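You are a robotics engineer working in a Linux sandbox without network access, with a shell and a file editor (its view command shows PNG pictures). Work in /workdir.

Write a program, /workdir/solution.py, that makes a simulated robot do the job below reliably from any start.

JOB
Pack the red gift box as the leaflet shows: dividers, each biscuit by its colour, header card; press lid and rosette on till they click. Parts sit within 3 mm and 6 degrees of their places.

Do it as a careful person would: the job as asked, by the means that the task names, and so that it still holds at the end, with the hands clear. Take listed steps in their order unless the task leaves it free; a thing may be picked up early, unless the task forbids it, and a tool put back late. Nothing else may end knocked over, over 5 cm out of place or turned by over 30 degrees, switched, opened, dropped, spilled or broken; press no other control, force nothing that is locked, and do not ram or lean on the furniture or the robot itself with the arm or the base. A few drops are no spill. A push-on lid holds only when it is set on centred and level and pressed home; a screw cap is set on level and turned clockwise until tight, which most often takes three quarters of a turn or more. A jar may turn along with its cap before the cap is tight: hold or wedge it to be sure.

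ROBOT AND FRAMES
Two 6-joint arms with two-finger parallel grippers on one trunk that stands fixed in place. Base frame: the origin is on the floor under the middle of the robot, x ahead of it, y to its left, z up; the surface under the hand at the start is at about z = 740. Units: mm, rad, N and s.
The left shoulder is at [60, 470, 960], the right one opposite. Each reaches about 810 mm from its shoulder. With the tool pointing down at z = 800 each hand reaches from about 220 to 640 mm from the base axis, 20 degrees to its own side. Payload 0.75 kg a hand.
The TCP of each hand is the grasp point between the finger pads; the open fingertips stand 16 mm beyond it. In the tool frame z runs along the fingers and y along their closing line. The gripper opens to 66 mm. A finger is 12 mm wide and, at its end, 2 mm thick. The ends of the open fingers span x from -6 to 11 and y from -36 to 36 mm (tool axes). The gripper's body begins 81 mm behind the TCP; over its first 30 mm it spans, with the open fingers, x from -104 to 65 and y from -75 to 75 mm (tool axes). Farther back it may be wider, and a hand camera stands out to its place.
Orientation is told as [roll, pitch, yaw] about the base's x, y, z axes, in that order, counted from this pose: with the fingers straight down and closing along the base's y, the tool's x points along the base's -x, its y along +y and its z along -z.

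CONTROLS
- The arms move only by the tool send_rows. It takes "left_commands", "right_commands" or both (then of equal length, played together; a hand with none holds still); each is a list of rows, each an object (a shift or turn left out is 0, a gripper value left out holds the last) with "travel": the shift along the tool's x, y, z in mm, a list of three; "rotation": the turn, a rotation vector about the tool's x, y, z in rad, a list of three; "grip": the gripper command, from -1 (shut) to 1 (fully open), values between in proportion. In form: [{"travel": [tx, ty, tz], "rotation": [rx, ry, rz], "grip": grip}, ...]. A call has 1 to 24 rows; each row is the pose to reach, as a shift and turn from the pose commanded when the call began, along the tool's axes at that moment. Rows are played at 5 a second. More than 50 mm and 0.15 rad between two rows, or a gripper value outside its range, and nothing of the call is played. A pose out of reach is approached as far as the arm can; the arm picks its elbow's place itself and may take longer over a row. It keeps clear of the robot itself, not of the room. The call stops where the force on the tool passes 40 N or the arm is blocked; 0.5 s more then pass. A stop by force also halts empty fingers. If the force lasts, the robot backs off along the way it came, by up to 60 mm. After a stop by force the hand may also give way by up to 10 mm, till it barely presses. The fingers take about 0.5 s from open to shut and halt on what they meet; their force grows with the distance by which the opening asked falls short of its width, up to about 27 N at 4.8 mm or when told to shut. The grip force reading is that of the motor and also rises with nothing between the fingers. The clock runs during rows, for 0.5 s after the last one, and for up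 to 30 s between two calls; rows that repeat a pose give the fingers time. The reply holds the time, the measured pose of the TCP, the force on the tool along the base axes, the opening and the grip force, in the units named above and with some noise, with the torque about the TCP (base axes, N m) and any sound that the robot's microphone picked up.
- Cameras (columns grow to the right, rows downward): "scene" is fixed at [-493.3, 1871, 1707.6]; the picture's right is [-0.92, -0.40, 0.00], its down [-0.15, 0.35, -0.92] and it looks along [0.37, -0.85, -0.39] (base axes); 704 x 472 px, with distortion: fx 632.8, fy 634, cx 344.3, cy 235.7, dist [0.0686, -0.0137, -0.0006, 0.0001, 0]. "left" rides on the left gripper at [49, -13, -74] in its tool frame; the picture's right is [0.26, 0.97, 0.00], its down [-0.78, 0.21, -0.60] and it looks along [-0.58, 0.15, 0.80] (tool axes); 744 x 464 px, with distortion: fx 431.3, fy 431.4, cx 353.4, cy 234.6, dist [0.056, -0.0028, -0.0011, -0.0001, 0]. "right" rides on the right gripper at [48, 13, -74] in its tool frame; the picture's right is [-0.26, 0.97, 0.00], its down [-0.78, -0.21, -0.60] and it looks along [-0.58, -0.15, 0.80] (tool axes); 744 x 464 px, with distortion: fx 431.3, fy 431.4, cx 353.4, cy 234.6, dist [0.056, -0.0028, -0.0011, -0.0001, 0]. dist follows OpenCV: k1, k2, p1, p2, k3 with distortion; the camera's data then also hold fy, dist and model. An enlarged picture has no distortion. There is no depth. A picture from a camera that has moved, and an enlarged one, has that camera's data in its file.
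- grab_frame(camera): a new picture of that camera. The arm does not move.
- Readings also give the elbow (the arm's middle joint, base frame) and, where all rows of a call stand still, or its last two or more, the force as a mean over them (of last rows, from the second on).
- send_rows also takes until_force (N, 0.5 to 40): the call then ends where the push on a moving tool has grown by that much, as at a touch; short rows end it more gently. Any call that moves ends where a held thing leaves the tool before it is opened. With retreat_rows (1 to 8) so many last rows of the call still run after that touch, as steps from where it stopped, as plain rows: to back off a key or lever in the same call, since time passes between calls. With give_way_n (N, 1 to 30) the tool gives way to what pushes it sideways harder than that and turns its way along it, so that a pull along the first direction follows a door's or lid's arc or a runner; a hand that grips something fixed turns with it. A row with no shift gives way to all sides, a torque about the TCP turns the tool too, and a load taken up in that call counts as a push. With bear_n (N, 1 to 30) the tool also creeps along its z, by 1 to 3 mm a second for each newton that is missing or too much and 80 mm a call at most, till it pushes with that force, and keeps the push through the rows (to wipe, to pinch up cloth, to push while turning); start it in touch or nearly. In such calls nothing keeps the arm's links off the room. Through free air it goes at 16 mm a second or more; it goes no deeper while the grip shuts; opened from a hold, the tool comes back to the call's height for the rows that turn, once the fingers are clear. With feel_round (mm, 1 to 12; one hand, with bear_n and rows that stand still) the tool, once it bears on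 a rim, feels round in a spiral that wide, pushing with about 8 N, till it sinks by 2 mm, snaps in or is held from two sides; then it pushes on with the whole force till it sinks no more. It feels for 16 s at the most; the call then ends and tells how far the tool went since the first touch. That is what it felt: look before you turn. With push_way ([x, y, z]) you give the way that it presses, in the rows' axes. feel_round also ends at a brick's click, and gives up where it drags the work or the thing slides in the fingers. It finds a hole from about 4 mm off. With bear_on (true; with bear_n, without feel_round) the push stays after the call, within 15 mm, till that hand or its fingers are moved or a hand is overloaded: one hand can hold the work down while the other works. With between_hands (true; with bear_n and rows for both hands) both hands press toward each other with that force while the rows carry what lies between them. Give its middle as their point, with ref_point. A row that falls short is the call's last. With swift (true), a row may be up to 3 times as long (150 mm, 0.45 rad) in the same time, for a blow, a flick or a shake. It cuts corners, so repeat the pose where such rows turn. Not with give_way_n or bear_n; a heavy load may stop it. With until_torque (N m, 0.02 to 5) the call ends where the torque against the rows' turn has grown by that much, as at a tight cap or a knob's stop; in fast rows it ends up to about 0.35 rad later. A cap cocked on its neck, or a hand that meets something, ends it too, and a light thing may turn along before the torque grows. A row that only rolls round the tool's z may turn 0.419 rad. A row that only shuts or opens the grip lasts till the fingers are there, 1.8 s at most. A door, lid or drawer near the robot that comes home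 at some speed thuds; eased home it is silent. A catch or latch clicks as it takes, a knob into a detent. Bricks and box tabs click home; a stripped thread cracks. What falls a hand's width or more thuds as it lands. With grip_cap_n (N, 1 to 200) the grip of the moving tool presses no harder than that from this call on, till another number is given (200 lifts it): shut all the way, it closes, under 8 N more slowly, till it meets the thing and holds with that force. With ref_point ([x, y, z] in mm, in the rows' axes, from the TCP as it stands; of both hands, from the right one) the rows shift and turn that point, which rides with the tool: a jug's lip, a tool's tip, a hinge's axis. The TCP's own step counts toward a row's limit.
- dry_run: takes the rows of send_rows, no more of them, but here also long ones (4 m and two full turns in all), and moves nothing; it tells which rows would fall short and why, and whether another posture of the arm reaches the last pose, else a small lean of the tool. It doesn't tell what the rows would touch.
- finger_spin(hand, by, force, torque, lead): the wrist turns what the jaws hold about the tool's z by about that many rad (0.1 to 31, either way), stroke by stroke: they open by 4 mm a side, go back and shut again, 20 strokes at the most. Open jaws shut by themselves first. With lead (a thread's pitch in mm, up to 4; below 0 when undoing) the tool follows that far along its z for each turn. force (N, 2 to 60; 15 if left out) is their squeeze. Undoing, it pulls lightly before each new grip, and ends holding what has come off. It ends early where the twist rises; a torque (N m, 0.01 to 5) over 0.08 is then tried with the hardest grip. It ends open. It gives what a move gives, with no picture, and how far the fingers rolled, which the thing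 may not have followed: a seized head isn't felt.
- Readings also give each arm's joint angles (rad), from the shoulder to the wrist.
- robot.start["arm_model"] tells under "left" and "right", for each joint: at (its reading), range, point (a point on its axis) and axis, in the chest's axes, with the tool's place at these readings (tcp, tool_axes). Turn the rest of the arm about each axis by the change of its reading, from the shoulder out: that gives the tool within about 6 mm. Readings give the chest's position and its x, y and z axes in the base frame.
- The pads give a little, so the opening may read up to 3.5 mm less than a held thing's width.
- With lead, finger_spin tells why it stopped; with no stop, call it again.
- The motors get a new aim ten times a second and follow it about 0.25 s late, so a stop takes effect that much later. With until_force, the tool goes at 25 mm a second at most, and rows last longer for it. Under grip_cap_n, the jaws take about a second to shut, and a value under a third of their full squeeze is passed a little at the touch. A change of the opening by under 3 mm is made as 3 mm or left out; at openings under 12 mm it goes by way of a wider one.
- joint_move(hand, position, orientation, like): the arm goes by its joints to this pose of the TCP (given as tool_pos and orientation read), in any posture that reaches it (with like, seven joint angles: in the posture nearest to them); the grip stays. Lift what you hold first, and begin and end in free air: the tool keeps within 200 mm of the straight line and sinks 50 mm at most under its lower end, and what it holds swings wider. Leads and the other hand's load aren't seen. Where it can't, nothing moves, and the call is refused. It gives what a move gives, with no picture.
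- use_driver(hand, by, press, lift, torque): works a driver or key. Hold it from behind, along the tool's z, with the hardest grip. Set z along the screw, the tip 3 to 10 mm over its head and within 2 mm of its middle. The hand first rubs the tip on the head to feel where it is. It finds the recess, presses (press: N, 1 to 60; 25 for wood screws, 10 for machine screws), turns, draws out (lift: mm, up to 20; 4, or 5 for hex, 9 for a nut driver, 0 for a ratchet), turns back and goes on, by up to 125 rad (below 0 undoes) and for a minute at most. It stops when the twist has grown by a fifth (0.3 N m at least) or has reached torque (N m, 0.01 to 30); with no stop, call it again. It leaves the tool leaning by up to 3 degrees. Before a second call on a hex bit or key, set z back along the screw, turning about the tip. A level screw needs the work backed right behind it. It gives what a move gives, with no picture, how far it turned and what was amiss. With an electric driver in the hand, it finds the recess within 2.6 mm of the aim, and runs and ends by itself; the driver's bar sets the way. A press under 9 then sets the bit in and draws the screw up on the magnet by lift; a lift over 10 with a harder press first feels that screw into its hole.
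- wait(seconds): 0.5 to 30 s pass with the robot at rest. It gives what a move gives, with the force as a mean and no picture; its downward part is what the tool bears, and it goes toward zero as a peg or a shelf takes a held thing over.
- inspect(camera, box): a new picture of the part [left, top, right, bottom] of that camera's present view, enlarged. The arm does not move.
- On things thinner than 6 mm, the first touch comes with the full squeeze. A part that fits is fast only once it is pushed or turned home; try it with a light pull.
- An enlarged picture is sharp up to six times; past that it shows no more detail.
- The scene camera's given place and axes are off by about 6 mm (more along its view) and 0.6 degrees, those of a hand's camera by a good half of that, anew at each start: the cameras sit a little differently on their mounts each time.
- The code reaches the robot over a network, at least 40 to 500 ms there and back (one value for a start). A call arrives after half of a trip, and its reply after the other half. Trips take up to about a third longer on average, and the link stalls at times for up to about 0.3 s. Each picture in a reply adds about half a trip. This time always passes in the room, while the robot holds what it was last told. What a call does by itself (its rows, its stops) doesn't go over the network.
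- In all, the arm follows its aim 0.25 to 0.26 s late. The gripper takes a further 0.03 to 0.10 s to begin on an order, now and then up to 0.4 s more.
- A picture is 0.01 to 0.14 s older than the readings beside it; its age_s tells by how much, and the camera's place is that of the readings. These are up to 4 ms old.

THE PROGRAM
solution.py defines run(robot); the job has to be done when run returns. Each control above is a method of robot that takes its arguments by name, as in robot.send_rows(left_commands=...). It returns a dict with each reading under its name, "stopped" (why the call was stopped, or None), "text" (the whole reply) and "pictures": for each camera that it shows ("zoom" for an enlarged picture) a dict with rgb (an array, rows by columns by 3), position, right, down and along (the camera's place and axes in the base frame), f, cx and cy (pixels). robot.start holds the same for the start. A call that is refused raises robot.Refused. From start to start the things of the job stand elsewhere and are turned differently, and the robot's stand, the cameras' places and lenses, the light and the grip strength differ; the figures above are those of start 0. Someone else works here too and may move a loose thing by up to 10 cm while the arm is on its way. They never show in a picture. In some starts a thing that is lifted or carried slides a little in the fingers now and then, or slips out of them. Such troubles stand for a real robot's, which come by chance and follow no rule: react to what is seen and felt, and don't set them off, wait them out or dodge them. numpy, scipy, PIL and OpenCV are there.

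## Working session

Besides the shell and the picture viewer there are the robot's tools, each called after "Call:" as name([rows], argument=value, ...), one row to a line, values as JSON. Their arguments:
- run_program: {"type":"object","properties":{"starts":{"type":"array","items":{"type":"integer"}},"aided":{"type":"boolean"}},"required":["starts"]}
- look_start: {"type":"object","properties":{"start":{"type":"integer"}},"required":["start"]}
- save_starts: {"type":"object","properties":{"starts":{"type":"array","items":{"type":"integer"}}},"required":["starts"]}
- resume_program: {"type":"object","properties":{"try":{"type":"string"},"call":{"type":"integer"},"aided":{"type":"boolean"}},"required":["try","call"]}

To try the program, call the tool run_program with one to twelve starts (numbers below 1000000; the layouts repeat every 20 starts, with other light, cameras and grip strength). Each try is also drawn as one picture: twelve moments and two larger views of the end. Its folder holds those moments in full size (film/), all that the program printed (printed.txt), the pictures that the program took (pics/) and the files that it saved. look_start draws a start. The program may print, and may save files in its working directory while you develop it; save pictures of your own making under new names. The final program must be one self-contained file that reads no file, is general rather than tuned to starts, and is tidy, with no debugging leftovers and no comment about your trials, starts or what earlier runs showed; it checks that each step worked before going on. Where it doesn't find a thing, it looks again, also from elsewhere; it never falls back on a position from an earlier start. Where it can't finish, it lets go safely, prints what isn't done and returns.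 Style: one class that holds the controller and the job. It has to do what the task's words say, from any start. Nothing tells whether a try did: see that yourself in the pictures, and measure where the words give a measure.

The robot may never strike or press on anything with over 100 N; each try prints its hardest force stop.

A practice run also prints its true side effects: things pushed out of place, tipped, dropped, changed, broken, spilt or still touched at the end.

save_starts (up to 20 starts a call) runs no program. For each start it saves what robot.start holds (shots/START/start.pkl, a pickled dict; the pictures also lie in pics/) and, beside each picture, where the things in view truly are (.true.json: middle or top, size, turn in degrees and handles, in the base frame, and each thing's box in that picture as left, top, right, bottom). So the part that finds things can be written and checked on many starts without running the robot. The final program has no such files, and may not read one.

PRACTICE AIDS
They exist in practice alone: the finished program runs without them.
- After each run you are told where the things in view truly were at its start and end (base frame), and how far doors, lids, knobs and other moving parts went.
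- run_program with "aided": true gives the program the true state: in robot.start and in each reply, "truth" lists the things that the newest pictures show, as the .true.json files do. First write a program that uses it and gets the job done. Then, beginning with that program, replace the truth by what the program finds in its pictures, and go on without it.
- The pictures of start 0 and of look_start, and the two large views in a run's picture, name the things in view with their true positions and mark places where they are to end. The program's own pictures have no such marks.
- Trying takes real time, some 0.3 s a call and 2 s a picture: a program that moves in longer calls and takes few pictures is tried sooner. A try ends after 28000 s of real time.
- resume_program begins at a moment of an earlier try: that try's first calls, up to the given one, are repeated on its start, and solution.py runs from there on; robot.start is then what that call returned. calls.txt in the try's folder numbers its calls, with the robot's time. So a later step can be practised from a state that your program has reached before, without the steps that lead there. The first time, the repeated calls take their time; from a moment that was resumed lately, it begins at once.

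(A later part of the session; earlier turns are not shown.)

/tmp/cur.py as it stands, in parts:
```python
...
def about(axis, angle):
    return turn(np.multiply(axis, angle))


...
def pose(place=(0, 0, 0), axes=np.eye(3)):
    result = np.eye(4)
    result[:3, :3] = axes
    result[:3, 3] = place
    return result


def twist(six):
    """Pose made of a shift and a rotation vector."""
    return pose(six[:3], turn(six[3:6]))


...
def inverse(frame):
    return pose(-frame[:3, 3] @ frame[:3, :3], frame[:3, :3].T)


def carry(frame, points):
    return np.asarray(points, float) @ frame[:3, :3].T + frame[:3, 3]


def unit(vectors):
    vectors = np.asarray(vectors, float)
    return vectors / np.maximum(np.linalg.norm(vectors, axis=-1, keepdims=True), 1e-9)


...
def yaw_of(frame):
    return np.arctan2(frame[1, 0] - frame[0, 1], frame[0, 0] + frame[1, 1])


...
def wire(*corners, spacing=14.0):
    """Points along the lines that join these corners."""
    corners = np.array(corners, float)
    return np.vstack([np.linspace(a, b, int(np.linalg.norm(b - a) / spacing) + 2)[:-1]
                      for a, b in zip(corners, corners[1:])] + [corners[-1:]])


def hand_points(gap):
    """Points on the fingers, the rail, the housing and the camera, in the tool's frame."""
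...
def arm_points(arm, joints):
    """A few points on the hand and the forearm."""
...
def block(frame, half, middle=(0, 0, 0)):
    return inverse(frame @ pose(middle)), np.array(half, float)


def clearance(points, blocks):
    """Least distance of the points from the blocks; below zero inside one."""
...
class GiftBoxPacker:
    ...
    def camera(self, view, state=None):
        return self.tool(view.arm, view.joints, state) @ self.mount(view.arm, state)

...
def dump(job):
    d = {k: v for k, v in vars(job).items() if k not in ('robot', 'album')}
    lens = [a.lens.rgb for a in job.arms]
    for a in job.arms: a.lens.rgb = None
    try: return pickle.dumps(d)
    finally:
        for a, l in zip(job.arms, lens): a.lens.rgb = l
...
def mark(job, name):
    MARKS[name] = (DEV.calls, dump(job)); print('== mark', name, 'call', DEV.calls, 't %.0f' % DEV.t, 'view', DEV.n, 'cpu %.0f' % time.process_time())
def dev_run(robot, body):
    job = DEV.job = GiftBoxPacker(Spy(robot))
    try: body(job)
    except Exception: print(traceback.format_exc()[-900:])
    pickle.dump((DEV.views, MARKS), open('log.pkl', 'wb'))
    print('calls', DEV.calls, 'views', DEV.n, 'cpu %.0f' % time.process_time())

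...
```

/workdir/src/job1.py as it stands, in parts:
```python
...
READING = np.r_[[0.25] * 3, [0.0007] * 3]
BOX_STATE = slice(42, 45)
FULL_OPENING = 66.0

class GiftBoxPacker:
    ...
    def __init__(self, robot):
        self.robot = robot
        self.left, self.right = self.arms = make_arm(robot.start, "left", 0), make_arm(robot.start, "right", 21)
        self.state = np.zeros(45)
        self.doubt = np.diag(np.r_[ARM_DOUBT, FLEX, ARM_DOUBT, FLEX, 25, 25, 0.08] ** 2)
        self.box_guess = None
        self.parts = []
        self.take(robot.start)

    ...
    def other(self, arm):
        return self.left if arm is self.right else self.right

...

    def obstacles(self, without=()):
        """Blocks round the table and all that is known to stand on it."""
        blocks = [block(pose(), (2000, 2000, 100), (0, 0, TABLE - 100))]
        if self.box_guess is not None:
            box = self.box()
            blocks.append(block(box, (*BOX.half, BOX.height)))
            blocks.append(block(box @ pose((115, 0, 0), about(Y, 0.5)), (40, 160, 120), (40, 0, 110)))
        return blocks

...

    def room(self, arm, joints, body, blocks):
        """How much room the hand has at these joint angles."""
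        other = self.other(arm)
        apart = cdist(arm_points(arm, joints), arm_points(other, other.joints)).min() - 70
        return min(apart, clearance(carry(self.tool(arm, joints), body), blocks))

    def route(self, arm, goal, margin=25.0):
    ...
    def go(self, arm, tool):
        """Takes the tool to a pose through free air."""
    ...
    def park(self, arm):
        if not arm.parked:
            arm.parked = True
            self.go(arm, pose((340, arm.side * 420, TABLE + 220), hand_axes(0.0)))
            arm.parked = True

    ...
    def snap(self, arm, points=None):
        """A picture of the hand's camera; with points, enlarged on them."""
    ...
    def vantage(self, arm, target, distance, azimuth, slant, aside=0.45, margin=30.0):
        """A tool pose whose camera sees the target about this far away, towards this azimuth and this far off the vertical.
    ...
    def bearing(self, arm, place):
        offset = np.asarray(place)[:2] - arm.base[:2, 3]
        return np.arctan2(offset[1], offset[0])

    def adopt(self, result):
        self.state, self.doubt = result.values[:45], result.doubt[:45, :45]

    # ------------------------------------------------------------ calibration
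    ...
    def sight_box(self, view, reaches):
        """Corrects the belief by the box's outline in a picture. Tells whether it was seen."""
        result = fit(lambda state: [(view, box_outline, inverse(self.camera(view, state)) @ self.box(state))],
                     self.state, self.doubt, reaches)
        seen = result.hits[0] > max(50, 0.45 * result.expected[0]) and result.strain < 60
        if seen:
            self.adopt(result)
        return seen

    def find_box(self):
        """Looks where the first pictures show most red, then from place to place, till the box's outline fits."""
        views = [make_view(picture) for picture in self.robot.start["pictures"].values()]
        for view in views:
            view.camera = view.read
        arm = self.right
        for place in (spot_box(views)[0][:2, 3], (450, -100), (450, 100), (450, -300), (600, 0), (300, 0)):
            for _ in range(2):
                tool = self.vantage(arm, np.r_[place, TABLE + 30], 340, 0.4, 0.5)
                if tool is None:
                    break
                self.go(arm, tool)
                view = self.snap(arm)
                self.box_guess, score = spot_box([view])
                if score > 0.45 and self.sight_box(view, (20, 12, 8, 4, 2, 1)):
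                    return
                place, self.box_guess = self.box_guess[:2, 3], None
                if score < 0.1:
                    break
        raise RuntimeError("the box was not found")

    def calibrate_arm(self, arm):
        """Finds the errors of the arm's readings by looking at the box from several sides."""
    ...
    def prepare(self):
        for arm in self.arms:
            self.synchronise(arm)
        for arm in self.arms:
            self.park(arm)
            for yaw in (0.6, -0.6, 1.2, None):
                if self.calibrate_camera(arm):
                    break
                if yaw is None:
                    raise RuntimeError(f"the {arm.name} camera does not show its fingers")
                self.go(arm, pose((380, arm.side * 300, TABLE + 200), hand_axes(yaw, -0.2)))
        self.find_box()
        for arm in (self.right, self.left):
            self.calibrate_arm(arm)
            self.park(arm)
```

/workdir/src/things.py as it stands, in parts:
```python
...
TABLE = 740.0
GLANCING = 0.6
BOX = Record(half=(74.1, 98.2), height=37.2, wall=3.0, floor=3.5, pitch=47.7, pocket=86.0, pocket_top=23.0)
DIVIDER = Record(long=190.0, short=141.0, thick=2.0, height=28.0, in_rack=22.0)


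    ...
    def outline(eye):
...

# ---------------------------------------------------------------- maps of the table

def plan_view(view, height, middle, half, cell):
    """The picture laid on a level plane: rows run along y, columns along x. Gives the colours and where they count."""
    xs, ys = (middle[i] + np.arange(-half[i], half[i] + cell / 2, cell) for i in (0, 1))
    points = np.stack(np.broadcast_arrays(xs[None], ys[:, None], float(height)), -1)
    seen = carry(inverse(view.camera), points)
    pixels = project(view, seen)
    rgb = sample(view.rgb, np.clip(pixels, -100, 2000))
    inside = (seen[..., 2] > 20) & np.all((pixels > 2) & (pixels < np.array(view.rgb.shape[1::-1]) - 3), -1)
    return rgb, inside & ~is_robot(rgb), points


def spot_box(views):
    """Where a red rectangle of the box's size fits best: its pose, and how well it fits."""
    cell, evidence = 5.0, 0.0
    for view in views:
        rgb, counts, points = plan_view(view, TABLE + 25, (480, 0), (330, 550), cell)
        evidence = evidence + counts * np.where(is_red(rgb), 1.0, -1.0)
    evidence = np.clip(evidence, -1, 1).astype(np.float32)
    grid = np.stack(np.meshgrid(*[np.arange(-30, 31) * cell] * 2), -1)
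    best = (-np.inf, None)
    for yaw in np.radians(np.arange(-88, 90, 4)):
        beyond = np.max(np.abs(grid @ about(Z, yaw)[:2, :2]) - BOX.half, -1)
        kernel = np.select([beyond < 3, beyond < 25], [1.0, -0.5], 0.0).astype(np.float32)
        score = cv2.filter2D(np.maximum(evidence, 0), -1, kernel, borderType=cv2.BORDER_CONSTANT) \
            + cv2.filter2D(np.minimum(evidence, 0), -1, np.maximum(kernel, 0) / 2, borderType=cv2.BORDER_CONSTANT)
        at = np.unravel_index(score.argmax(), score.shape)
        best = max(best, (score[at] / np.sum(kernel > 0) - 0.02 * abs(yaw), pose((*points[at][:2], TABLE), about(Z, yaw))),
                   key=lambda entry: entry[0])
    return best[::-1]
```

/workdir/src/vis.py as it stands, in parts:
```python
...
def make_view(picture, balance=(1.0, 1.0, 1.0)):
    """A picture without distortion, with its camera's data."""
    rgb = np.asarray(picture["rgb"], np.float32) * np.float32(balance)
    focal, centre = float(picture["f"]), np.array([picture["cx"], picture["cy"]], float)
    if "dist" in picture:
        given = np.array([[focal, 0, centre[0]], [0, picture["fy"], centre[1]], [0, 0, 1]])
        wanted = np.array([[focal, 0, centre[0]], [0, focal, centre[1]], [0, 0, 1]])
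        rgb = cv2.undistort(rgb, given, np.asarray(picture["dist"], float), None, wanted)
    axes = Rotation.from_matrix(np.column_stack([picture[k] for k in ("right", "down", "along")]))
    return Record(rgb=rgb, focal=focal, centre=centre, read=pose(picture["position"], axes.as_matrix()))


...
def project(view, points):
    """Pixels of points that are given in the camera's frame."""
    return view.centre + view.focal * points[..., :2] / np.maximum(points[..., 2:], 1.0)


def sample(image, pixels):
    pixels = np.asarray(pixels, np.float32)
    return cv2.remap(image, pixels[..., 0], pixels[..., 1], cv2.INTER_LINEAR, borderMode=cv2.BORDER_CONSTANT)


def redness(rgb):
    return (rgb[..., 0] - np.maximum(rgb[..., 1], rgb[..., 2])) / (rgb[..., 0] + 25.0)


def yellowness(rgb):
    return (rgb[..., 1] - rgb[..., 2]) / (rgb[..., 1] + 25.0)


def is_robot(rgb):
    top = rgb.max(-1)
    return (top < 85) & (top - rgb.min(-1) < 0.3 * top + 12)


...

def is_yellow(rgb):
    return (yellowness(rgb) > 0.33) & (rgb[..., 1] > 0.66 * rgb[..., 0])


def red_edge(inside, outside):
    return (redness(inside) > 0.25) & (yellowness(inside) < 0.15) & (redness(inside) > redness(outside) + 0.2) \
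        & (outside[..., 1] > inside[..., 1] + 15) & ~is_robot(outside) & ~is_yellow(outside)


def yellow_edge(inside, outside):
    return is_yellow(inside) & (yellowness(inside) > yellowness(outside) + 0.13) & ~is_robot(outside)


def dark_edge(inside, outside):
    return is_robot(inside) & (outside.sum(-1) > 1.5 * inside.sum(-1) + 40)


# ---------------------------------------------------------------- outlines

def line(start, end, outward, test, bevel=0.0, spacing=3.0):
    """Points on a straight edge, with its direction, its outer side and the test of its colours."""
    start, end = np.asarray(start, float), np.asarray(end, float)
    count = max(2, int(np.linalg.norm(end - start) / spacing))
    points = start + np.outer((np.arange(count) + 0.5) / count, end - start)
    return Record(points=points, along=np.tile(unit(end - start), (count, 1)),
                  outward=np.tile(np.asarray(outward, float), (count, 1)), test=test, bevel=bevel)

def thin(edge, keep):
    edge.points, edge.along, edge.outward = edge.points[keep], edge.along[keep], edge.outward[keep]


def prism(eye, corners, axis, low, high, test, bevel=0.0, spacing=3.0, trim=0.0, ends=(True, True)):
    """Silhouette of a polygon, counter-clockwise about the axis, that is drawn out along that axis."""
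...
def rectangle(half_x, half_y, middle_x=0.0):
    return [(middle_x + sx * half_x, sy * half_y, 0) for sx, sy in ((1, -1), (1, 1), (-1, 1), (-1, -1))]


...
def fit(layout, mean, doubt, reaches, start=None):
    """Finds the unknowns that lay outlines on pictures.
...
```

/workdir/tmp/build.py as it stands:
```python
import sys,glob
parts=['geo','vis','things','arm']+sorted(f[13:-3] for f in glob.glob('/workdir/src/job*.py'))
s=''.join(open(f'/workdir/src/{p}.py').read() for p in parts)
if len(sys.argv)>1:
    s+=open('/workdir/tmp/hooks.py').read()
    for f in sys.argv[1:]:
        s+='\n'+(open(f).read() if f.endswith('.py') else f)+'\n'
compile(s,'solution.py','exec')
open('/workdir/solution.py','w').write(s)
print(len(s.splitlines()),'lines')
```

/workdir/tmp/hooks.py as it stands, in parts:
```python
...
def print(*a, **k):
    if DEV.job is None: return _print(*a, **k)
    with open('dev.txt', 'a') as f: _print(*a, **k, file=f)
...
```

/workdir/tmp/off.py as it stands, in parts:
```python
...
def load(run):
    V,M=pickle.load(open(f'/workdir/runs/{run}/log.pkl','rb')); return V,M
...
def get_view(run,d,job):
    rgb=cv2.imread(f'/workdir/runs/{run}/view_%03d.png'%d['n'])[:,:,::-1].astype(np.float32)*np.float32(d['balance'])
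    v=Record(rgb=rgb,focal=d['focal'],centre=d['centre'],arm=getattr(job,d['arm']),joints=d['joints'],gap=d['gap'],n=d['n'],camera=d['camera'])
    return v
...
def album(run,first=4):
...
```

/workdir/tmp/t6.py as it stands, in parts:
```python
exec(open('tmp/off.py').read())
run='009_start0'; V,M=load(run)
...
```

View /workdir/tmp/a.png

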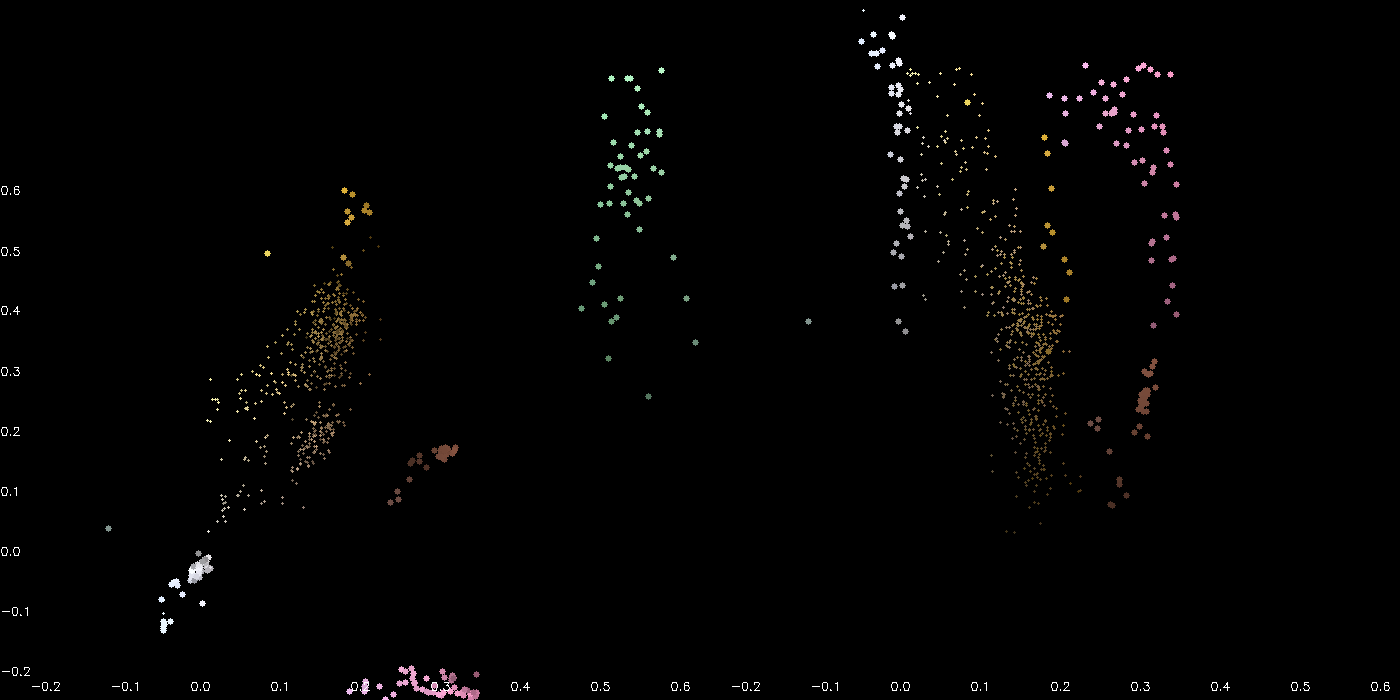

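```bash
cd /workdir; python - <<'E'
s=open('src/vis.py').read()
s=s.replace('''    rgb = np.asarray(picture["rgb"], np.float32) * np.float32(balance)
''','''    rgb = np.minimum(np.asarray(picture["rgb"], np.float32) * np.float32(balance), np.float32(255 * min(balance)))
''')
a=s.index('def is_yellow'); b=s.index('def red_edge')
s=s[:a]+'''def is_yellow(rgb):
    return (yellowness(rgb) > np.maximum(0.19, 0.12 + 1.1 * redness(rgb))) & (redness(rgb) > -0.03)


def is_wood(rgb):
    return (redness(rgb) > 0.1) & (redness(rgb) < 0.26) & (yellowness(rgb) > 0.16) & (yellowness(rgb) < 0.45)


def is_pink(rgb):
    return (yellowness(rgb) < -0.11) & (rgb[..., 0] > 1.12 * rgb[..., 1] + 5) & (redness(rgb) < 0.33)


def is_green(rgb):
    return rgb[..., 1] > 1.1 * np.maximum(rgb[..., 0], rgb[..., 2]) + 4


def is_brown(rgb):
    return (redness(rgb) > 0.19) & (redness(rgb) < 0.42) & (yellowness(rgb) > 0.04) & (yellowness(rgb) < 0.26)


def is_white(rgb):
    return (rgb.min(-1) > 0.85 * rgb.max(-1)) & (rgb.max(-1) > 85)


'''+s[b:]
s=s.replace('''def yellow_edge(inside, outside):
    return is_yellow(inside) & (yellowness(inside) > yellowness(outside) + 0.13) & ~is_robot(outside)
''','''def yellow_edge(inside, outside):
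    return is_yellow(inside) & (yellowness(inside) > yellowness(outside) + 0.09) & ~is_robot(outside)


def ink_edge(inside, outside):
    return (redness(inside) > redness(outside) + 0.08) & (redness(outside) < 0.2) & (yellowness(outside) > 0.03)


def clear_edge(inside, outside):
    return (inside.sum(-1) < outside.sum(-1)) & ~is_robot(inside)
''')
s=s.replace('''def thin(''','''def ring(radius, height, test, bevel, count=48):
    """Points round a level ring, whose rim is rounded by the bevel."""
    angles = np.linspace(0, 2 * np.pi, count, endpoint=False)
    outward = np.column_stack([np.cos(angles), np.sin(angles), np.zeros(count)])
    return [Record(points=radius * part + height * Z, along=np.cross(Z, part), outward=part, test=test, bevel=bevel)
            for part in np.split(outward, 6)]


def thin(''')
open('src/vis.py','w').write(s)

s=open('src/things.py').read()
a=s.index('# ---------------------------------------------------------------- maps')
b=s.index('def spot_box')
box=s[b:]
s=s[:a]+'''# ---------------------------------------------------------------- maps of the table

def colours_at(view, points):
    """The colours that a picture shows at these points, and where they count."""
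    seen = carry(inverse(view.camera), points)
    pixels = project(view, seen)
    rgb = sample(view.rgb, np.clip(pixels, -100, 2000))
    inside = (seen[..., 2] > 20) & np.all((pixels > 2) & (pixels < np.array(view.rgb.shape[1::-1]) - 3), -1)
    return rgb, inside & ~is_robot(rgb)


def level_grid(area, height, cell=CELL):
    """Points over an area, given as its middle and half its size: rows run along y, columns along x."""
    xs, ys = (middle + np.arange(-half, half + cell / 2, cell) for middle, half in zip(*area))
    return np.stack(np.broadcast_arrays(xs[None], ys[:, None], TABLE + height), -1)


def plan_view(view, points):
    """The picture laid on a level grid. It counts where the camera looks down on it steeply enough."""
    rgb, counts = colours_at(view, points)
    rays = view.camera[:3, 3] - points
    return rgb, counts & (np.hypot(rays[..., 0], rays[..., 1]) < 1.7 * rays[..., 2])


def grow(mask, size):
    return cv2.dilate(mask.astype(np.uint8), np.ones((size, size), np.uint8)) > 0


def blobs(views, area, height, test):
    """Patches at this height that pass the test in nearly all pictures: each one's pose, length and width."""
    points, votes, seen = level_grid(area, height), 0, 0
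    for view in views:
        rgb, counts = plan_view(view, points)
        votes, seen = votes + (grow(test(rgb) & counts, 3) & counts), seen + counts
    mask = cv2.morphologyEx((votes > 0.7 * seen).astype(np.uint8), cv2.MORPH_CLOSE, np.ones((4, 4), np.uint8))
    for contour in cv2.findContours(mask, cv2.RETR_EXTERNAL, cv2.CHAIN_APPROX_SIMPLE)[0]:
        middle, size, angle = cv2.minAreaRect(contour)
        yaw = np.radians(angle - 90 * (size[0] > size[1]))
        place = points[0, 0] + CELL * np.r_[middle, 0] - (CELL / 2, CELL / 2, 0)
        yield pose(place, about(Z, (yaw + np.pi / 2) % np.pi - np.pi / 2)), CELL * max(size), CELL * min(size)


def edge_field(view, points):
    """Edges of a plan view as complex numbers that turn twice as fast as their normals, and where they count."""
    rgb, counts = plan_view(view, points)
    smooth = cv2.GaussianBlur(np.log(rgb + 20), (0, 0), 0.8)
    slope = cv2.Sobel(smooth, -1, 1, 0) + 1j * cv2.Sobel(smooth, -1, 0, 1)
    counts = ~grow(~counts, 5)
    return counts * np.sum(slope ** 2, -1) / (np.sum(np.abs(slope) ** 2, -1) + 0.25 ** 2), counts


'''+box.replace('''    cell, evidence = 5.0, 0.0
    for view in views:
        rgb, counts, points = plan_view(view, TABLE + 25, (480, 0), (330, 550), cell)
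''','''    cell, evidence = 5.0, 0.0
    points = level_grid(TABLE_TOP, 25.0, cell)
    for view in views:
        rgb, counts = colours_at(view, points)
''')+'''

def spot_leaflet(views, box):
    """The leaflet's pose: that of the leaning plane behind the box on which the pictures agree about the print."""
    grid = np.stack(np.broadcast_arrays(0.0, np.arange(-400.0, 401, 5)[None], np.arange(15.0, 170, 5)[:, None]), -1)

    def inks(frame, points):
        shown = [colours_at(view, carry(frame, points)) for view in views]
        counts = np.array([counts for _, counts in shown])
        ink = np.array([np.clip(redness(rgb), 0, 0.3) for rgb, _ in shown])
        mean = np.sum(ink * counts, 0) / np.maximum(counts.sum(0), 1)
        return mean, np.sum(np.abs(ink - mean) * counts, 0) / np.maximum(counts.sum(0), 1)

    frames = [box @ pose((behind, 0, 0), about(Z, yaw) @ about(Y, LEAFLET.lean))
              for behind in np.arange(100, 200, 6) for yaw in np.radians(np.arange(-9, 10, 3))]
    frame = min(frames, key=lambda frame: inks(frame, grid[:, 55:-55])[1].mean())
    mean, spread = inks(frame, grid)
    printed = np.convolve(np.maximum(mean - 2 * spread, 0).sum(0), np.ones(int(2 * LEAFLET.half_width / 5) - 6), "same")
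    return frame @ pose((0, np.mean(grid[0, printed > 0.99 * printed.max(), 1]), 0))


def spot_plates(views, area, kind):
    for frame, length, width in blobs(views, area, kind.rest + kind.half[2] - 3, is_yellow):
        if abs(length - 2 * kind.half[1] - 4) < 20 and width < 26:
            yield frame, None


def spot_card(views, area, kind):
    """The card is found by its wooden stand."""
    for frame, length, width in blobs(views, area, 8.0, is_wood):
        if 44 < length < 68 and 10 < width < 42:
            yield frame, None


def spot_rosette(views, area, kind):
    for frame, length, width in blobs(views, area, kind.rest, is_yellow):
        if 38 < width and length < 68:
            yield pose(frame[:3, 3]), None


def spot_lid(views, area, kind):
    """The lid is found by its knob; its yaw is that at which its rim lies on the most edges."""
    for frame, length, width in blobs(views, area, kind.rest + 7, is_red):
        if 10 < width < 23 and length < 36:
            points = level_grid((frame[:2, 3], (132, 132)), kind.rest - 2)
            field, counts = (sum(layers) for layers in zip(*(edge_field(view, points) for view in views)))
            field = field / np.maximum(counts, 1)
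            rim = prism(1e4 * Z, rectangle(*kind.half[:2]), Z, 0, 0, None)
            on_rim, normals = (np.vstack([getattr(edge, key) for edge in rim]) @ (1, 1j, 0) for key in ("points", "outward"))

            def score(yaw):
                cells = np.outer((0.98, 1.0, 1.02), on_rim) * np.exp(1j * yaw) / CELL + len(points) // 2 * (1 + 1j)
                found = field[np.rint(cells.imag).astype(int), np.rint(cells.real).astype(int)]
                return np.mean(np.max(np.real(found * np.conj(normals * np.exp(1j * yaw)) ** 2), 0))

            yaw = max(np.radians(np.arange(-90, 90)), key=score)
            if score(yaw) > 0.1:
                yield pose(frame[:3, 3], about(Z, yaw)), None


def spot_biscuits(views, area, kind):
    """Biscuits are found by their round edges, outside and at the hole, and named by their icing."""
    points = level_grid(area, kind.rest + 1)
    steps = np.arange(-16, 17) * CELL
    offsets = steps[None] + 1j * steps[:, None]
    rims = [np.exp(-((np.abs(offsets) - radius) / 2) ** 2) for radius in (18.8, 4.5)]
    kernel = (0.7 * rims[0] / rims[0].sum() + 0.3 * rims[1] / rims[1].sum()) * np.exp(2j * np.angle(offsets))
    total, seen = 0.0, 0.3
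    for view in views:
        field, counts = edge_field(view, points)
        shown = cv2.filter2D(counts.astype(float), -1, np.abs(kernel)) > 0.75
        total = total + shown * sum(cv2.filter2D(part(field).astype(float), -1, part(kernel)) for part in (np.real, np.imag))
        seen = seen + shown
    score = total / seen
    peaks = (score == cv2.dilate(score, np.ones((31, 31)))) & (score > 0.2)
    icing = np.array([edge.points for edge in ring(11.0, 5.0, None, 0.0)])
    for place in points[peaks][np.argsort(-score[peaks])]:
        rgb = np.vstack([rgb[counts] for rgb, counts in (plan_view(view, place + icing) for view in views)])
        for colour, test in ICINGS.items():
            if len(rgb) and np.mean(test(rgb)) > 0.6:
                yield pose(place), colour
'''
s=s.replace('GLANCING = 0.6\n','''TABLE_TOP = (490.0, 0.0), (290.0, 620.0)
CELL = 1.5
GLANCING = 0.6
LEAFLET = Record(half_width=210.0, length=300.0, lean=0.525)
ICINGS = {"brown": is_brown, "pink": is_pink, "green": is_green, "white": is_white}
''')
open('src/things.py','w').write(s)
s=open('tmp/off.py').read()
s=s.replace("*np.float32(d['balance'])\n","*np.float32(d['balance']); rgb=np.minimum(rgb,np.float32(255*min(d['balance'])))\n")
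open('tmp/off.py','w').write(s)
E
cat > tmp/t.py <<'E'
exec(open('tmp/off.py').read())
A={}
for s in (0,6,7,12,13,17):
    job,views,V=album(f'009_start{s}'); A[s]=(job,views,json.load(open(glob.glob(f'shots/{s}/pics/*scene*.true.json')[0]))['things'])
pickle.dump(A,open('/tmp/A.pkl','wb'))
K=dict(long=(spot_plates,Record(half=(1,95,14),rest=22)),short=(spot_plates,Record(half=(1,70.5,14),rest=22)),card=(spot_card,None),ros=(spot_rosette,Record(rest=20)),lid=(spot_lid,Record(rest=7,half=(77,101,3))),bis=(spot_biscuits,Record(rest=12)))
for s,(job,views,T) in A.items():
    B=inverse(job.box()); t=time.time(); L=B@spot_leaflet(views,job.box()); print(s,'leaflet',L[:2,3],np.degrees(yaw_of(L)).round(),'%.1fs'%(time.time()-t))
    for n,(f,k) in K.items():
        t=time.time(); print('  ',n,' '.join('(%.0f %.0f %s)'%(*(B@p)[:2,3],c or '%.0f'%np.degrees(yaw_of(B@p))) for p,c in f(views[11:],TABLE_TOP,k)),'%.1fs'%(time.time()-t))
E
python tmp/t.py 2>&1 | grep -v -E "Warn|nanm"
```

```text
0 leaflet [120.22  42.44] -3.0 1.7s
   long (-51 -244 1) (-80 -243 -0) 1.0s
   short (-111 -244 -0) (-143 -244 -0) (-173 -244 -0) 1.0s
   card (-168 2 -0) 1.0s
   ros (-16 -424 -0) 1.0s
   lid (146 -336 -9) 1.2s
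   bis (26 406 pink) (-123 289 green) (-53 288 pink) (-126 223 pink) (-115 355 white) (-45 413 green) (-63 216 white) (-109 425 white) (24 339 green) (3 215 brown) (-136 454 white) (150 232 white) 2.1s
6 leaflet [118. 110.] 0.0 1.3s
   long (-52 -244 -0) 0.8s
   short (-113 -244 -1) (-145 -244 -1) (-176 -244 -0) 0.9s
   card (-167 2 -0) 1.2s
   ros (-153 -387 -0) 1.1s
   lid (99 -275 -22) 1.5s
   bis (13 363 pink) (-77 247 pink) (-153 189 pink) (4 298 green) (-21 175 brown) (-144 259 green) (-90 186 white) (-123 393 white) (-141 322 white) (-296 70 white) (-57 372 green) (-21 235 brown) (-288 36 white) (-252 430 white) (-252 471 white) (127 289 white) (196 271 white) 2.6s
7 leaflet [154.  35.] 0.0 2.0s
   long (-52 -244 -1) (-81 -244 0) 1.1s
   short (-112 -244 -1) (-143 -244 -1) (-175 -244 0) 1.0s
   card (-168 0 -1) 1.0s
   ros (-22 -413 -1) 1.0s
   lid (136 -317 -85) 1.1s
   bis (80 417 pink) (7 416 green) (17 282 pink) (15 215 white) (-49 216 pink) (-56 345 white) (84 351 green) (-59 418 white) (164 216 white) (-251 -7 white) (-251 20 white) (260 -16 white) (235 -99 white) 2.0s
12 leaflet [154.  35.] 0.0 1.6s
   long (-46 -245 -0) 1.0s
   short (-147 -244 -0) (-175 -244 -0) (-115 -244 -0) 1.0s
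   card (-167 2 -0) (117 -447 -90) 1.0s
   ros (111 -444 -0) 1.0s
   lid (73 -265 -1) 1.1s
   bis (76 411 pink) (7 430 green) (-110 261 pink) (-49 243 white) (-92 321 green) (-24 307 pink) (58 346 green) (-75 390 white) (-65 452 white) (179 -42 white) (-154 240 white) (179 -164 white) 2.0s
13 leaflet [154.   32.5] -0.0 1.6s
   long (-50 -244 0) (-80 -243 1) 1.0s
   short (-174 -245 0) (-143 -244 0) (-110 -244 0) 1.0s
   card (-169 2 0) 1.0s
   ros (-172 -365 0) 1.0s
   lid (71 -265 1) 1.1s
   bis (31 366 green) (-109 238 pink) (33 432 pink) (-37 307 pink) (-106 307 green) (-102 374 white) (27 306 brown) (-107 445 white) (-40 236 white) (-41 436 green) (298 -124 white) (-158 -310 white) (296 137 white) 2.2s
17 leaflet [154.   32.5] -0.0 1.7s
   long (-51 -245 -1) (-81 -244 -1) 1.1s
   short (-112 -245 -1) (-143 -245 -1) (-174 -245 -1) 1.0s
   card (-159 2 -1) 1.1s
   ros (-114 -427 -1) 1.0s
   lid (72 -265 0) 1.2s
   bis (40 402 pink) (-27 279 pink) (40 337 green) (-96 213 pink) (-96 411 white) (-100 274 green) (-27 416 green) (-97 348 white) (-33 211 white) (-133 180 white) 2.2s
```

```bash
cd /workdir; python - <<'E'
s=open('src/vis.py').read()
s=s.replace('''    return Record(rgb=rgb, focal=focal, centre=centre, read=pose(picture["position"], axes.as_matrix()))
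''','''    return Record(rgb=rgb, free=free_of_robot(rgb), focal=focal, centre=centre,
                  read=pose(picture["position"], axes.as_matrix()))


def free_of_robot(rgb):
    """One where the picture shows neither its own margin nor a large dark patch, else zero."""
    _, labels, stats, _ = cv2.connectedComponentsWithStats(is_robot(rgb).astype(np.uint8))
    large = (labels > 0) & (stats[:, cv2.CC_STAT_AREA] > 1500)[labels]
    return np.pad(~grow(large, 5)[2:-2, 2:-2], 2).astype(np.float32)


def grow(mask, size):
    return cv2.dilate(mask.astype(np.uint8), np.ones((size, size), np.uint8)) > 0
''')
open('src/vis.py','w').write(s)
s=open('src/things.py').read()
s=s.replace('''def grow(mask, size):
    return cv2.dilate(mask.astype(np.uint8), np.ones((size, size), np.uint8)) > 0


''','')
s=s.replace('''    pixels = project(view, seen)
    rgb = sample(view.rgb, np.clip(pixels, -100, 2000))
    inside = (seen[..., 2] > 20) & np.all((pixels > 2) & (pixels < np.array(view.rgb.shape[1::-1]) - 3), -1)
    return rgb, inside & ~is_robot(rgb)
''','''    pixels = np.clip(project(view, seen), -100, 2000)
    return sample(view.rgb, pixels), (seen[..., 2] > 20) & (sample(view.free, pixels) > 0.99)
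''')
a=s.index('    rims = [np.exp'); b=s.index('    icing = np.array')
s=s[:a]+'''    outer, inner = (np.exp(-((np.abs(offsets) - radius) / 2) ** 2) for radius in (18.8, 4.5))
    rims, double = 0.7 * outer / outer.sum() + 0.3 * inner / inner.sum(), np.exp(2j * np.angle(offsets))
    field, seen = (sum(layers) for layers in zip(*(edge_field(view, points) for view in views)))
    field = field / np.maximum(seen, 1)
    kernels = [rims * double * (1 + np.cos(np.angle(double) - way)) for way in np.radians([0, 90, 180, 270])]
    score = np.min([sum(cv2.filter2D(np.array(part(field), float), -1, part(kernel)) for part in (np.real, np.imag))
                    for kernel in kernels], 0)
    peaks = (score == cv2.dilate(score, np.ones((31, 31)))) & (score > 0.14)
'''+s[b:]
s=s.replace("counts = ~grow(~counts, 5)","counts = ~grow(~counts, 3)")
s=s.replace("                yield pose(place), colour","                yield pose(place), colour+'%.2f'%score[tuple(np.argwhere(np.all(points==place,-1))[0])]#DBG")
open('src/things.py','w').write(s)
s=open('tmp/off.py').read()
s=s.replace("v=Record(rgb=rgb,","v=Record(rgb=rgb,free=free_of_robot(rgb),")
open('tmp/off.py','w').write(s)
E
sed -i 's/for n,(f,k) in K.items():/for n,(f,k) in [x for x in K.items() if x[0] in ("bis","long")]:/' tmp/t.py; python tmp/t.py 2>&1 | grep -v -E "Warn|nanm"
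```

```text
0 leaflet [120.22  42.44] -3.0 0.6s
   long (-49 -243 -0) (-80 -243 -0) 0.4s
   bis (-122 287 green0.76) (26 406 pink0.74) (20 339 green0.71) (12 276 brown0.69) (4 207 brown0.67) (-42 414 green0.66) (-49 348 brown0.64) (-128 223 pink0.63) (-53 287 pink0.59) (-115 355 white0.59) (-108 421 white0.53) (-63 216 white0.47) (150 230 white0.22) (-245 144 white0.19) (255 57 white0.18) (249 -79 white0.18) (-248 -548 white0.17) (163 167 white0.16) (210 -265 white0.16) (124 -153 white0.15) (-155 202 white0.15) (-78 435 white0.15) 1.2s
6 leaflet [118. 110.] 0.0 0.6s
   long (-53 -244 -0) 0.5s
   bis (-69 310 brown0.77) (-14 235 brown0.77) (12 364 pink0.70) (-57 376 green0.68) (-77 246 pink0.66) (1 298 green0.65) (-147 255 green0.54) (-153 189 pink0.53) (-24 166 brown0.52) (-122 391 white0.48) (-131 321 white0.43) (-92 175 white0.37) (-296 72 white0.31) (127 289 white0.27) (-293 120 white0.25) (-254 469 white0.23) (-291 -240 white0.22) (135 -98 white0.20) (-294 34 white0.20) (205 -23 white0.19) (-252 430 white0.19) (204 -60 white0.18) (175 -222 white0.16) (-251 340 white0.16) (243 181 white0.16) (-266 -45 white0.15) (-297 -102 white0.15) (-266 -419 white0.15) (-261 -278 white0.14) (199 18 white0.14) 1.1s
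7 leaflet [154.  35.] 0.0 0.6s
   long (-52 -244 -1) (-81 -244 0) 0.5s
   bis (10 416 green0.75) (10 349 brown0.74) (16 284 pink0.71) (-53 279 green0.71) (79 418 pink0.71) (84 216 brown0.69) (-58 417 white0.67) (82 285 brown0.66) (-50 214 pink0.65) (-54 346 white0.64) (81 351 green0.63) (15 215 white0.56) (-251 -7 white0.29) (165 215 white0.28) (265 199 white0.26) (235 -99 white0.21) (167 -172 white0.20) (229 -138 white0.17) (98 252 white0.17) (206 -252 white0.17) (-250 20 white0.16) (-261 -312 white0.16) (-268 -133 white0.16) (-28 434 white0.15) (-79 380 white0.15) (-93 620 white0.14) (216 -369 white0.14) 1.0s
12 leaflet [154.  35.] 0.0 0.6s
   long (-46 -245 -0) 0.4s
   bis (-9 367 brown0.79) (76 411 pink0.73) (9 432 green0.72) (57 346 green0.68) (-108 257 pink0.62) (36 286 brown0.60) (-24 303 pink0.60) (-92 321 green0.57) (-54 450 white0.56) (17 217 brown0.55) (-74 386 white0.55) (-49 243 white0.45) (-262 -357 white0.38) (166 214 white0.28) (262 147 white0.18) (167 -165 white0.17) (179 -44 white0.16) (125 -347 white0.15) (266 25 white0.15) (-152 239 white0.14) 1.0s
13 leaflet [154.   32.5] -0.0 0.6s
   long (-50 -244 0) (-80 -243 1) 0.5s
   bis (27 301 brown0.78) (24 232 brown0.77) (-38 370 brown0.73) (-35 436 green0.73) (33 366 green0.72) (36 433 pink0.68) (-37 305 pink0.67) (-108 305 green0.67) (-109 239 pink0.64) (-99 443 white0.55) (-102 370 white0.51) (-42 233 white0.46) (299 108 white0.23) (165 214 white0.22) (286 -63 white0.21) (-155 -319 white0.19) (-126 340 white0.17) (282 207 white0.17) (248 -63 white0.17) (169 -170 white0.15) (52 399 white0.15) 1.0s
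17 leaflet [154.   32.5] -0.0 0.6s
   long (-50 -245 -1) (-80 -244 -1) 0.5s
   bis (42 402 pink0.70) (-98 211 pink0.70) (-29 339 brown0.66) (41 336 green0.62) (35 208 brown0.61) (-28 278 pink0.56) (38 271 brown0.56) (-97 277 green0.55) (-27 407 green0.54) (-97 346 white0.53) (-95 411 white0.48) (-32 201 white0.48) (290 139 white0.22) (168 213 white0.21) (251 145 white0.21) (167 -166 white0.17) (-63 425 white0.16) (-133 180 white0.16) (255 -25 white0.15) (177 -43 white0.15) (158 -210 white0.15) (-122 -317 white0.15) (-160 -319 white0.15) (-157 -174 white0.14) 1.0s
```

```bash
cd /workdir; python - <<'E'
s=open('src/things.py').read()
s=s.replace("""colour+'%.2f'%score[tuple(np.argwhere(np.all(points==place,-1))[0])]#DBG""","colour").replace("(score > 0.14)","(score > 0.3)")
s=s.replace('''def spot_plates(''','''def spot_dividers(''')
s=s.replace('''DIVIDER = Record(long=190.0, short=141.0, thick=2.0, height=28.0, in_rack=22.0)
''','')
s=s.replace('''# ---------------------------------------------------------------- maps of the table''','''def divider_outline(thing, eye):
    """In the rack and in the box only the upper part shows."""
    _, length, height = thing.kind.half
    corners = [(0, length, -height), (0, length, height), (0, -length, height), (0, -length, -height)]
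    edges = prism(eye, corners, X, -1.0, 1.0, yellow_edge, spacing=2.5, trim=2.0)
    for edge in edges:
        y, z = np.abs(edge.points[:, 1:].T)
        thin(edge, (edge.points[:, 2] > -8) | ((y < length - 6) & (thing.arm is not None) & (not thing.lodged)))
    return edges


def card_outline(thing, eye):
    """Both edges of the frame that is printed on the face in view."""
    face = np.sign(eye[0])
    corners = [np.array((face, y * CARD_FRAME[0], z * CARD_FRAME[1])) for y, z in ((1, -1), (1, 1), (-1, 1), (-1, -1))]
    edges = []
    for start, end in zip(corners, corners[1:] + corners[:1]):
        way = unit(end - start)
        for outward in (np.cross(way, X), np.cross(X, way)):
            edges.append(line(start + 2 * way + 0.5 * outward, end - 2 * way + 0.5 * outward, outward, ink_edge, spacing=2.0))
    for edge in edges:
        thin(edge, (edge.points[:, 2] > -12) | ((thing.arm is not None) & (not thing.lodged)))
    return edges


def biscuit_outline(thing, eye):
    return ring(10.5, 0.0, ICING_EDGES[thing.colour], 8.0)


def lid_outline(thing, eye):
    return ring(7.0, 13.5, red_edge, 0.5)


def rosette_outline(thing, eye):
    return ring(20.0, 0.0, yellow_edge, 4.0)


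# ---------------------------------------------------------------- maps of the table''')
s=s.replace('''"white": is_white}
''','''"white": is_white}
ICING_EDGES = {colour: icing_edge(test) for colour, test in ICINGS.items()}
CARD_FRAME = 32.0, 27.0
''')
s+='''

# ---------------------------------------------------------------- kinds of parts

# A part's frame lies at its middle, z up; a flat part's x is its normal. The lid's lies at the foot of its knob.
# rest is the height of that frame over the table where the part is laid out.
LONG = Record(name="long divider", half=(1.0, 95.0, 14.0), rest=22.0, outline=divider_outline, spot=spot_dividers)
SHORT = Record(name="short divider", half=(1.0, 70.5, 14.0), rest=22.0, outline=divider_outline, spot=spot_dividers)
BISCUIT = Record(name="biscuit", half=(18.5, 18.5, 8.0), rest=12.0, outline=biscuit_outline, spot=spot_biscuits)
CARD = Record(name="card", half=(1.0, 35.0, 30.0), rest=36.0, outline=card_outline, spot=spot_card)
LID = Record(name="lid", half=(77.0, 101.0, 7.0), rest=7.0, outline=lid_outline, spot=spot_lid)
ROSETTE = Record(name="rosette", half=(24.0, 24.0, 20.0), rest=20.0, outline=rosette_outline, spot=spot_rosette)
KINDS = LONG, SHORT, BISCUIT, CARD, LID, ROSETTE
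'''
open('src/things.py','w').write(s)
s=open('src/vis.py').read()
s=s.replace('''def dark_edge(''','''def icing_edge(test):
    return lambda inside, outside: test(inside) & ~is_robot(outside) & (~test(outside) | (test is is_white))


def dark_edge(''')
open('src/vis.py','w').write(s)

s=open('src/job1.py').read()
s=s.replace("BOX_STATE = slice(42, 45)\n","BOX_STATE, THING_STATE = slice(42, 45), slice(45, 51)\nTIPS = pose((4.0, 0.0, 16.0))\n")
s=s.replace("np.zeros(45)","np.zeros(51)").replace("25, 25, 0.08] ** 2)","25, 25, 0.08, np.ones(6)] ** 2)")
s=s.replace('''        self.box_guess = None
        self.parts = []
''','''        self.box_guess = self.leaflet = self.focus = None
        self.things, self.album, self.surveys = [], [], 0
''')
s=s.replace('''        self.state, self.doubt = result.values[:45], result.doubt[:45, :45]
''','''        self.state, self.doubt = result.values, result.doubt
        thing, change = self.focus, twist(self.state[THING_STATE])
        if thing is not None:
            thing.pose = change @ thing.pose if thing.arm else thing.pose @ change
        self.state[THING_STATE] = 0
''')
a=s.index('    def obstacles('); b=s.index('    def room(')
s=s[:a]+'''    def obstacles(self, without=None):
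        """Blocks round the table and all that is known to stand on it."""
        blocks = [block(pose(), (2000, 2000, 100), (0, 0, TABLE - 100))]
        if self.box_guess is not None:
            box, (half_x, half_y), wall, height = self.box(), BOX.half, BOX.wall / 2, BOX.height
            blocks += [block(box, (wall, half_y, height), (side * (half_x - wall), 0, 0)) for side in (1, -1)]
            blocks += [block(box, (half_x, wall, height), (0, side * (half_y - wall), 0)) for side in (1, -1)]
            blocks.append(block(box, (8, 39, BOX.pocket_top), (half_x + 8, 0, 0)))
            if self.leaflet is None:
                blocks.append(block(box @ pose((105, 0, 0), about(Y, LEAFLET.lean)), (60, 340, 200), (60, 0, 150)))
            else:
                blocks.append(block(self.leaflet, (60, LEAFLET.half_width + 8, 200), (57, 0, 150)))
        return blocks + [block(self.where(thing), thing.kind.half) for thing in self.things
                         if thing is not without and thing.arm is None]

    def body(self, arm):
        """Points on the hand and on what it holds, in the tool's frame."""
        if arm.held is None:
            return hand_points(arm.gap)
        x, y, z = arm.held.kind.half
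        rim = [wire((x, y, level), (x, -y, level), (-x, -y, level), (-x, y, level), (x, y, level)) for level in (z, -z)]
        return np.vstack([hand_points(arm.gap), carry(TIPS @ arm.held.pose, np.vstack(rim))])

'''+s[b:]
s=s.replace('''        apart = cdist(arm_points(arm, joints), arm_points(other, other.joints)).min() - 70
        return min(apart, clearance(carry(self.tool(arm, joints), body), blocks))
''','''        points, theirs = carry(self.tool(arm, joints), body), arm_points(other, other.joints)
        return min(cdist(arm_points(arm, joints), theirs).min() - 70, cdist(points, theirs).min() - 35,
                   clearance(points, blocks))
''')
s=s.replace('''        if seen:
            self.adopt(result)
        return seen
''','''        if seen:
            self.adopt(result)
            view.camera = self.camera(view)
        return seen
''')
s=s.replace('''                view = self.snap(arm)
                seen += self''','''                view = self.snap(arm)
                self.album.append(view)
                seen += self''')
s=s.replace('''            self.calibrate_arm(arm)
            self.park(arm)
''','''            self.calibrate_arm(arm)
            self.park(arm)
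        for view in self.album:
            view.camera = self.camera(view)
        self.leaflet = spot_leaflet(self.album, self.box())
''')
open('src/job1.py','w').write(s)
E
cat > src/job2.py <<'E'

    # ------------------------------------------------------------ finding the parts

    def where(self, thing, state=None):
        """A thing's pose. That of a held one is kept relative to the fingertips."""
        state = self.state if state is None else state
        change = twist(state[THING_STATE]) if thing is self.focus else np.eye(4)
        return self.tool(thing.arm, state=state) @ TIPS @ change @ thing.pose if thing.arm else thing.pose @ change

    def attend(self, thing, spread):
        """Takes a thing's pose into the belief, with this doubt about it."""
        self.focus = thing
        self.doubt[THING_STATE] = self.doubt[:, THING_STATE] = 0
        self.doubt[THING_STATE, THING_STATE] = np.diag(np.square(spread))

    def sight(self, thing, views, reaches):
        """Corrects the belief by the outlines of the thing and of the box. Tells whether the thing was seen."""
        def layout(state):
            frames = [(lambda eye: thing.kind.outline(thing, eye), self.where(thing, state)), (box_outline, self.box(state))]
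            cameras = [inverse(self.camera(view, state)) for view in views]
            return [(view, outline, into @ frame) for outline, frame in frames for view, into in zip(views, cameras)]

        result = fit(layout, self.state, self.doubt, reaches)
        hits, expected = result.hits[:len(views)].sum(), result.expected[:len(views)].sum()
        seen = hits >= max(18, 0.45 * expected) and result.strain < 70
        if seen:
            self.adopt(result)
        return seen

    def overlook(self, arm, place, swing=0.0):
        """A picture from high over a place on the table, or None."""
        tool = self.vantage(arm, np.r_[place[:2], TABLE + 20], 340, self.bearing(arm, place) + swing, 0.3)
        if tool is None:
            return None
        self.go(arm, tool)
        view = self.snap(arm)
        self.sight_box(view, (5, 2.5, 1))
        return view

    def spot(self, kind, views, area):
        """Things of a kind that lie loose in an area: not in the box and not on the leaflet."""
        taken = [block(self.box(), (*BOX.half, 100)), block(self.leaflet, (150, LEAFLET.half_width, 300), (140, 0, 0))]
        return [Record(kind=kind, colour=colour, pose=pose((*frame[:2, 3], TABLE + kind.rest), frame[:3, :3]),
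                       arm=None, lodged=False, packed=False)
                for frame, colour in kind.spot(views, area, kind) if clearance(frame[:3, 3][None], taken) > 8]

    def survey(self):
        """Looks over the whole table, each time from other sides, and notes all loose parts anew."""
        swing, views = (0.0, 0.6, -0.6)[self.surveys % 3], []
        self.surveys += 1
        for arm in self.arms:
            self.park(self.other(arm))
            for x, y in ((300, 60), (350, 280), (360, 480), (560, 450), (560, 240)):
                views.append(self.overlook(arm, (x, arm.side * y), swing))
        views = [view for view in views if view is not None]
        self.things = [thing for thing in self.things if thing.packed or thing.arm]
        self.things += [thing for kind in KINDS for thing in self.spot(kind, views, TABLE_TOP)]
E
cat > tmp/exp3.py <<'E'
def show(job):
    B=inverse(job.box())
    print('box',job.box()[:2,3],'leaflet',(B@job.leaflet)[:2,3],'%.0f'%np.degrees(yaw_of(B@job.leaflet)))
    print(' '.join('%s(%.0f %.0f %.0f)'%(t.colour or t.kind.name[:5],*job.where(t)[:2,3],np.degrees(yaw_of(job.where(t)))) for t in job.things))
def body(job):
    job.prepare(); job.survey(); mark(job,'surveyed'); show(job)
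    B=job.box()
    def looks(arm,c,h,specs):
        for az,sl,d in specs:
            t=job.vantage(arm,c,d,az,sl,margin=12)
            if t is None: print('none',c,az,sl); continue
            job.go(arm,t); v=job.snap(arm); job.sight_box(v,(4,2,1)); job.snap(arm,c+np.array(list(itertools.product(*[(-a,a) for a in h])))); print('view',v.n,c,az,sl,d)
    g=lambda k:[t for t in job.things if t.kind is k][0].pose[:3,3]
    R=job.right
    looks(R,g(CARD),(10,40,40),((0.5,1.1,190),(0.0,0.9,190),(1.0,1.0,190)))
    looks(R,g(LID),(90,110,10),((0,0.3,260),(0.5,0.9,250),(-0.6,1.1,260)))
    looks(R,g(ROSETTE),(25,25,20),((0,0.1,160),(0,0.7,160),(0.3,1.3,200),(-0.8,1.3,200)))
    job.park(R); R=job.left
    looks(R,g(BISCUIT),(25,25,20),((-0.6,0.3,150),(-0.6,1.2,200)))
    job.park(R)
def run(robot): dev_run(robot,body)
E
python tmp/build.py tmp/exp3.py
```

```text
1174 lines
```

Call:
run_program(starts=[3], aided=true)

```text
start 3: the program ran to its end; ended at 109 s after 59 calls; force stops 0; side effects: none; picture: runs/010_start3/film.png
truly, at the start (base frame, mm): long divider middle [364.0, -350.0, 762.0], turned -90.0 degrees; long divider middle [396.0, -350.0, 762.0], turned -90.0 degrees; short divider middle [268.0, -350.0, 762.0], turned -90.0 degrees; short divider middle [300.0, -350.0, 762.0], turned -90.0 degrees; short divider middle [332.0, -350.0, 762.0], turned -90.0 degrees; iced biscuit middle [381.0, 205.0, 752.0], turned -128.0 degrees; iced biscuit middle [339.0, 63.0, 752.0], turned -33.0 degrees; iced biscuit middle [326.0, 128.0, 752.0], turned -16.0 degrees; iced biscuit middle [303.0, 262.0, 752.0], turned 45.0 degrees; iced biscuit middle [394.0, 142.0, 752.0], turned 37.0 degrees; iced biscuit middle [369.0,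 270.0, 752.0], turned 174.0 degrees; iced biscuit middle [316.0, 193.0, 752.0], turned -35.0 degrees; iced biscuit middle [457.0, 152.0, 752.0], turned -82.0 degrees; iced biscuit middle [448.0, 216.0, 752.0], turned 138.0 degrees; iced biscuit middle [403.0, 72.0, 752.0], turned -102.0 degrees; iced biscuit middle [469.0, 84.0, 752.0], turned -110.0 degrees
truly, at the end (base frame, mm): long divider middle [364.0, -350.0, 762.0], turned -90.0 degrees; long divider middle [396.0, -350.0, 762.0], turned -90.0 degrees; short divider middle [268.0, -350.0, 762.0], turned -90.0 degrees; short divider middle [300.0, -350.0, 762.0], turned -90.0 degrees; short divider middle [332.0, -350.0, 762.0], turned -90.0 degrees; iced biscuit middle [381.0, 205.0, 752.0], turned -128.0 degrees; iced biscuit middle [339.0, 63.0, 752.0], turned -33.0 degrees; iced biscuit middle [326.0, 128.0, 752.0], turned -16.0 degrees; iced biscuit middle [303.0, 262.0, 752.0], turned 45.0 degrees; iced biscuit middle [394.0, 142.0, 752.0], turned 37.0 degrees; iced biscuit middle [369.0, 270.0, 752.0], turned 174.0 degrees; iced biscuit middle [316.0, 193.0, 752.0], turned -35.0 degrees; iced biscuit middle [457.0, 152.0, 752.0], turned -82.0 degrees; iced biscuit middle [448.0, 216.0, 752.0], turned 138.0 degrees; iced biscuit middle [403.0, 72.0, 752.0], turned -102.0 degrees; iced biscuit middle [469.0, 84.0, 752.0], turned -110.0 degrees
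EXC PicklingError("Can't pickle <function divider_outline at 0x7f9c13706de0>: import of module '<run_path>' failed")
```

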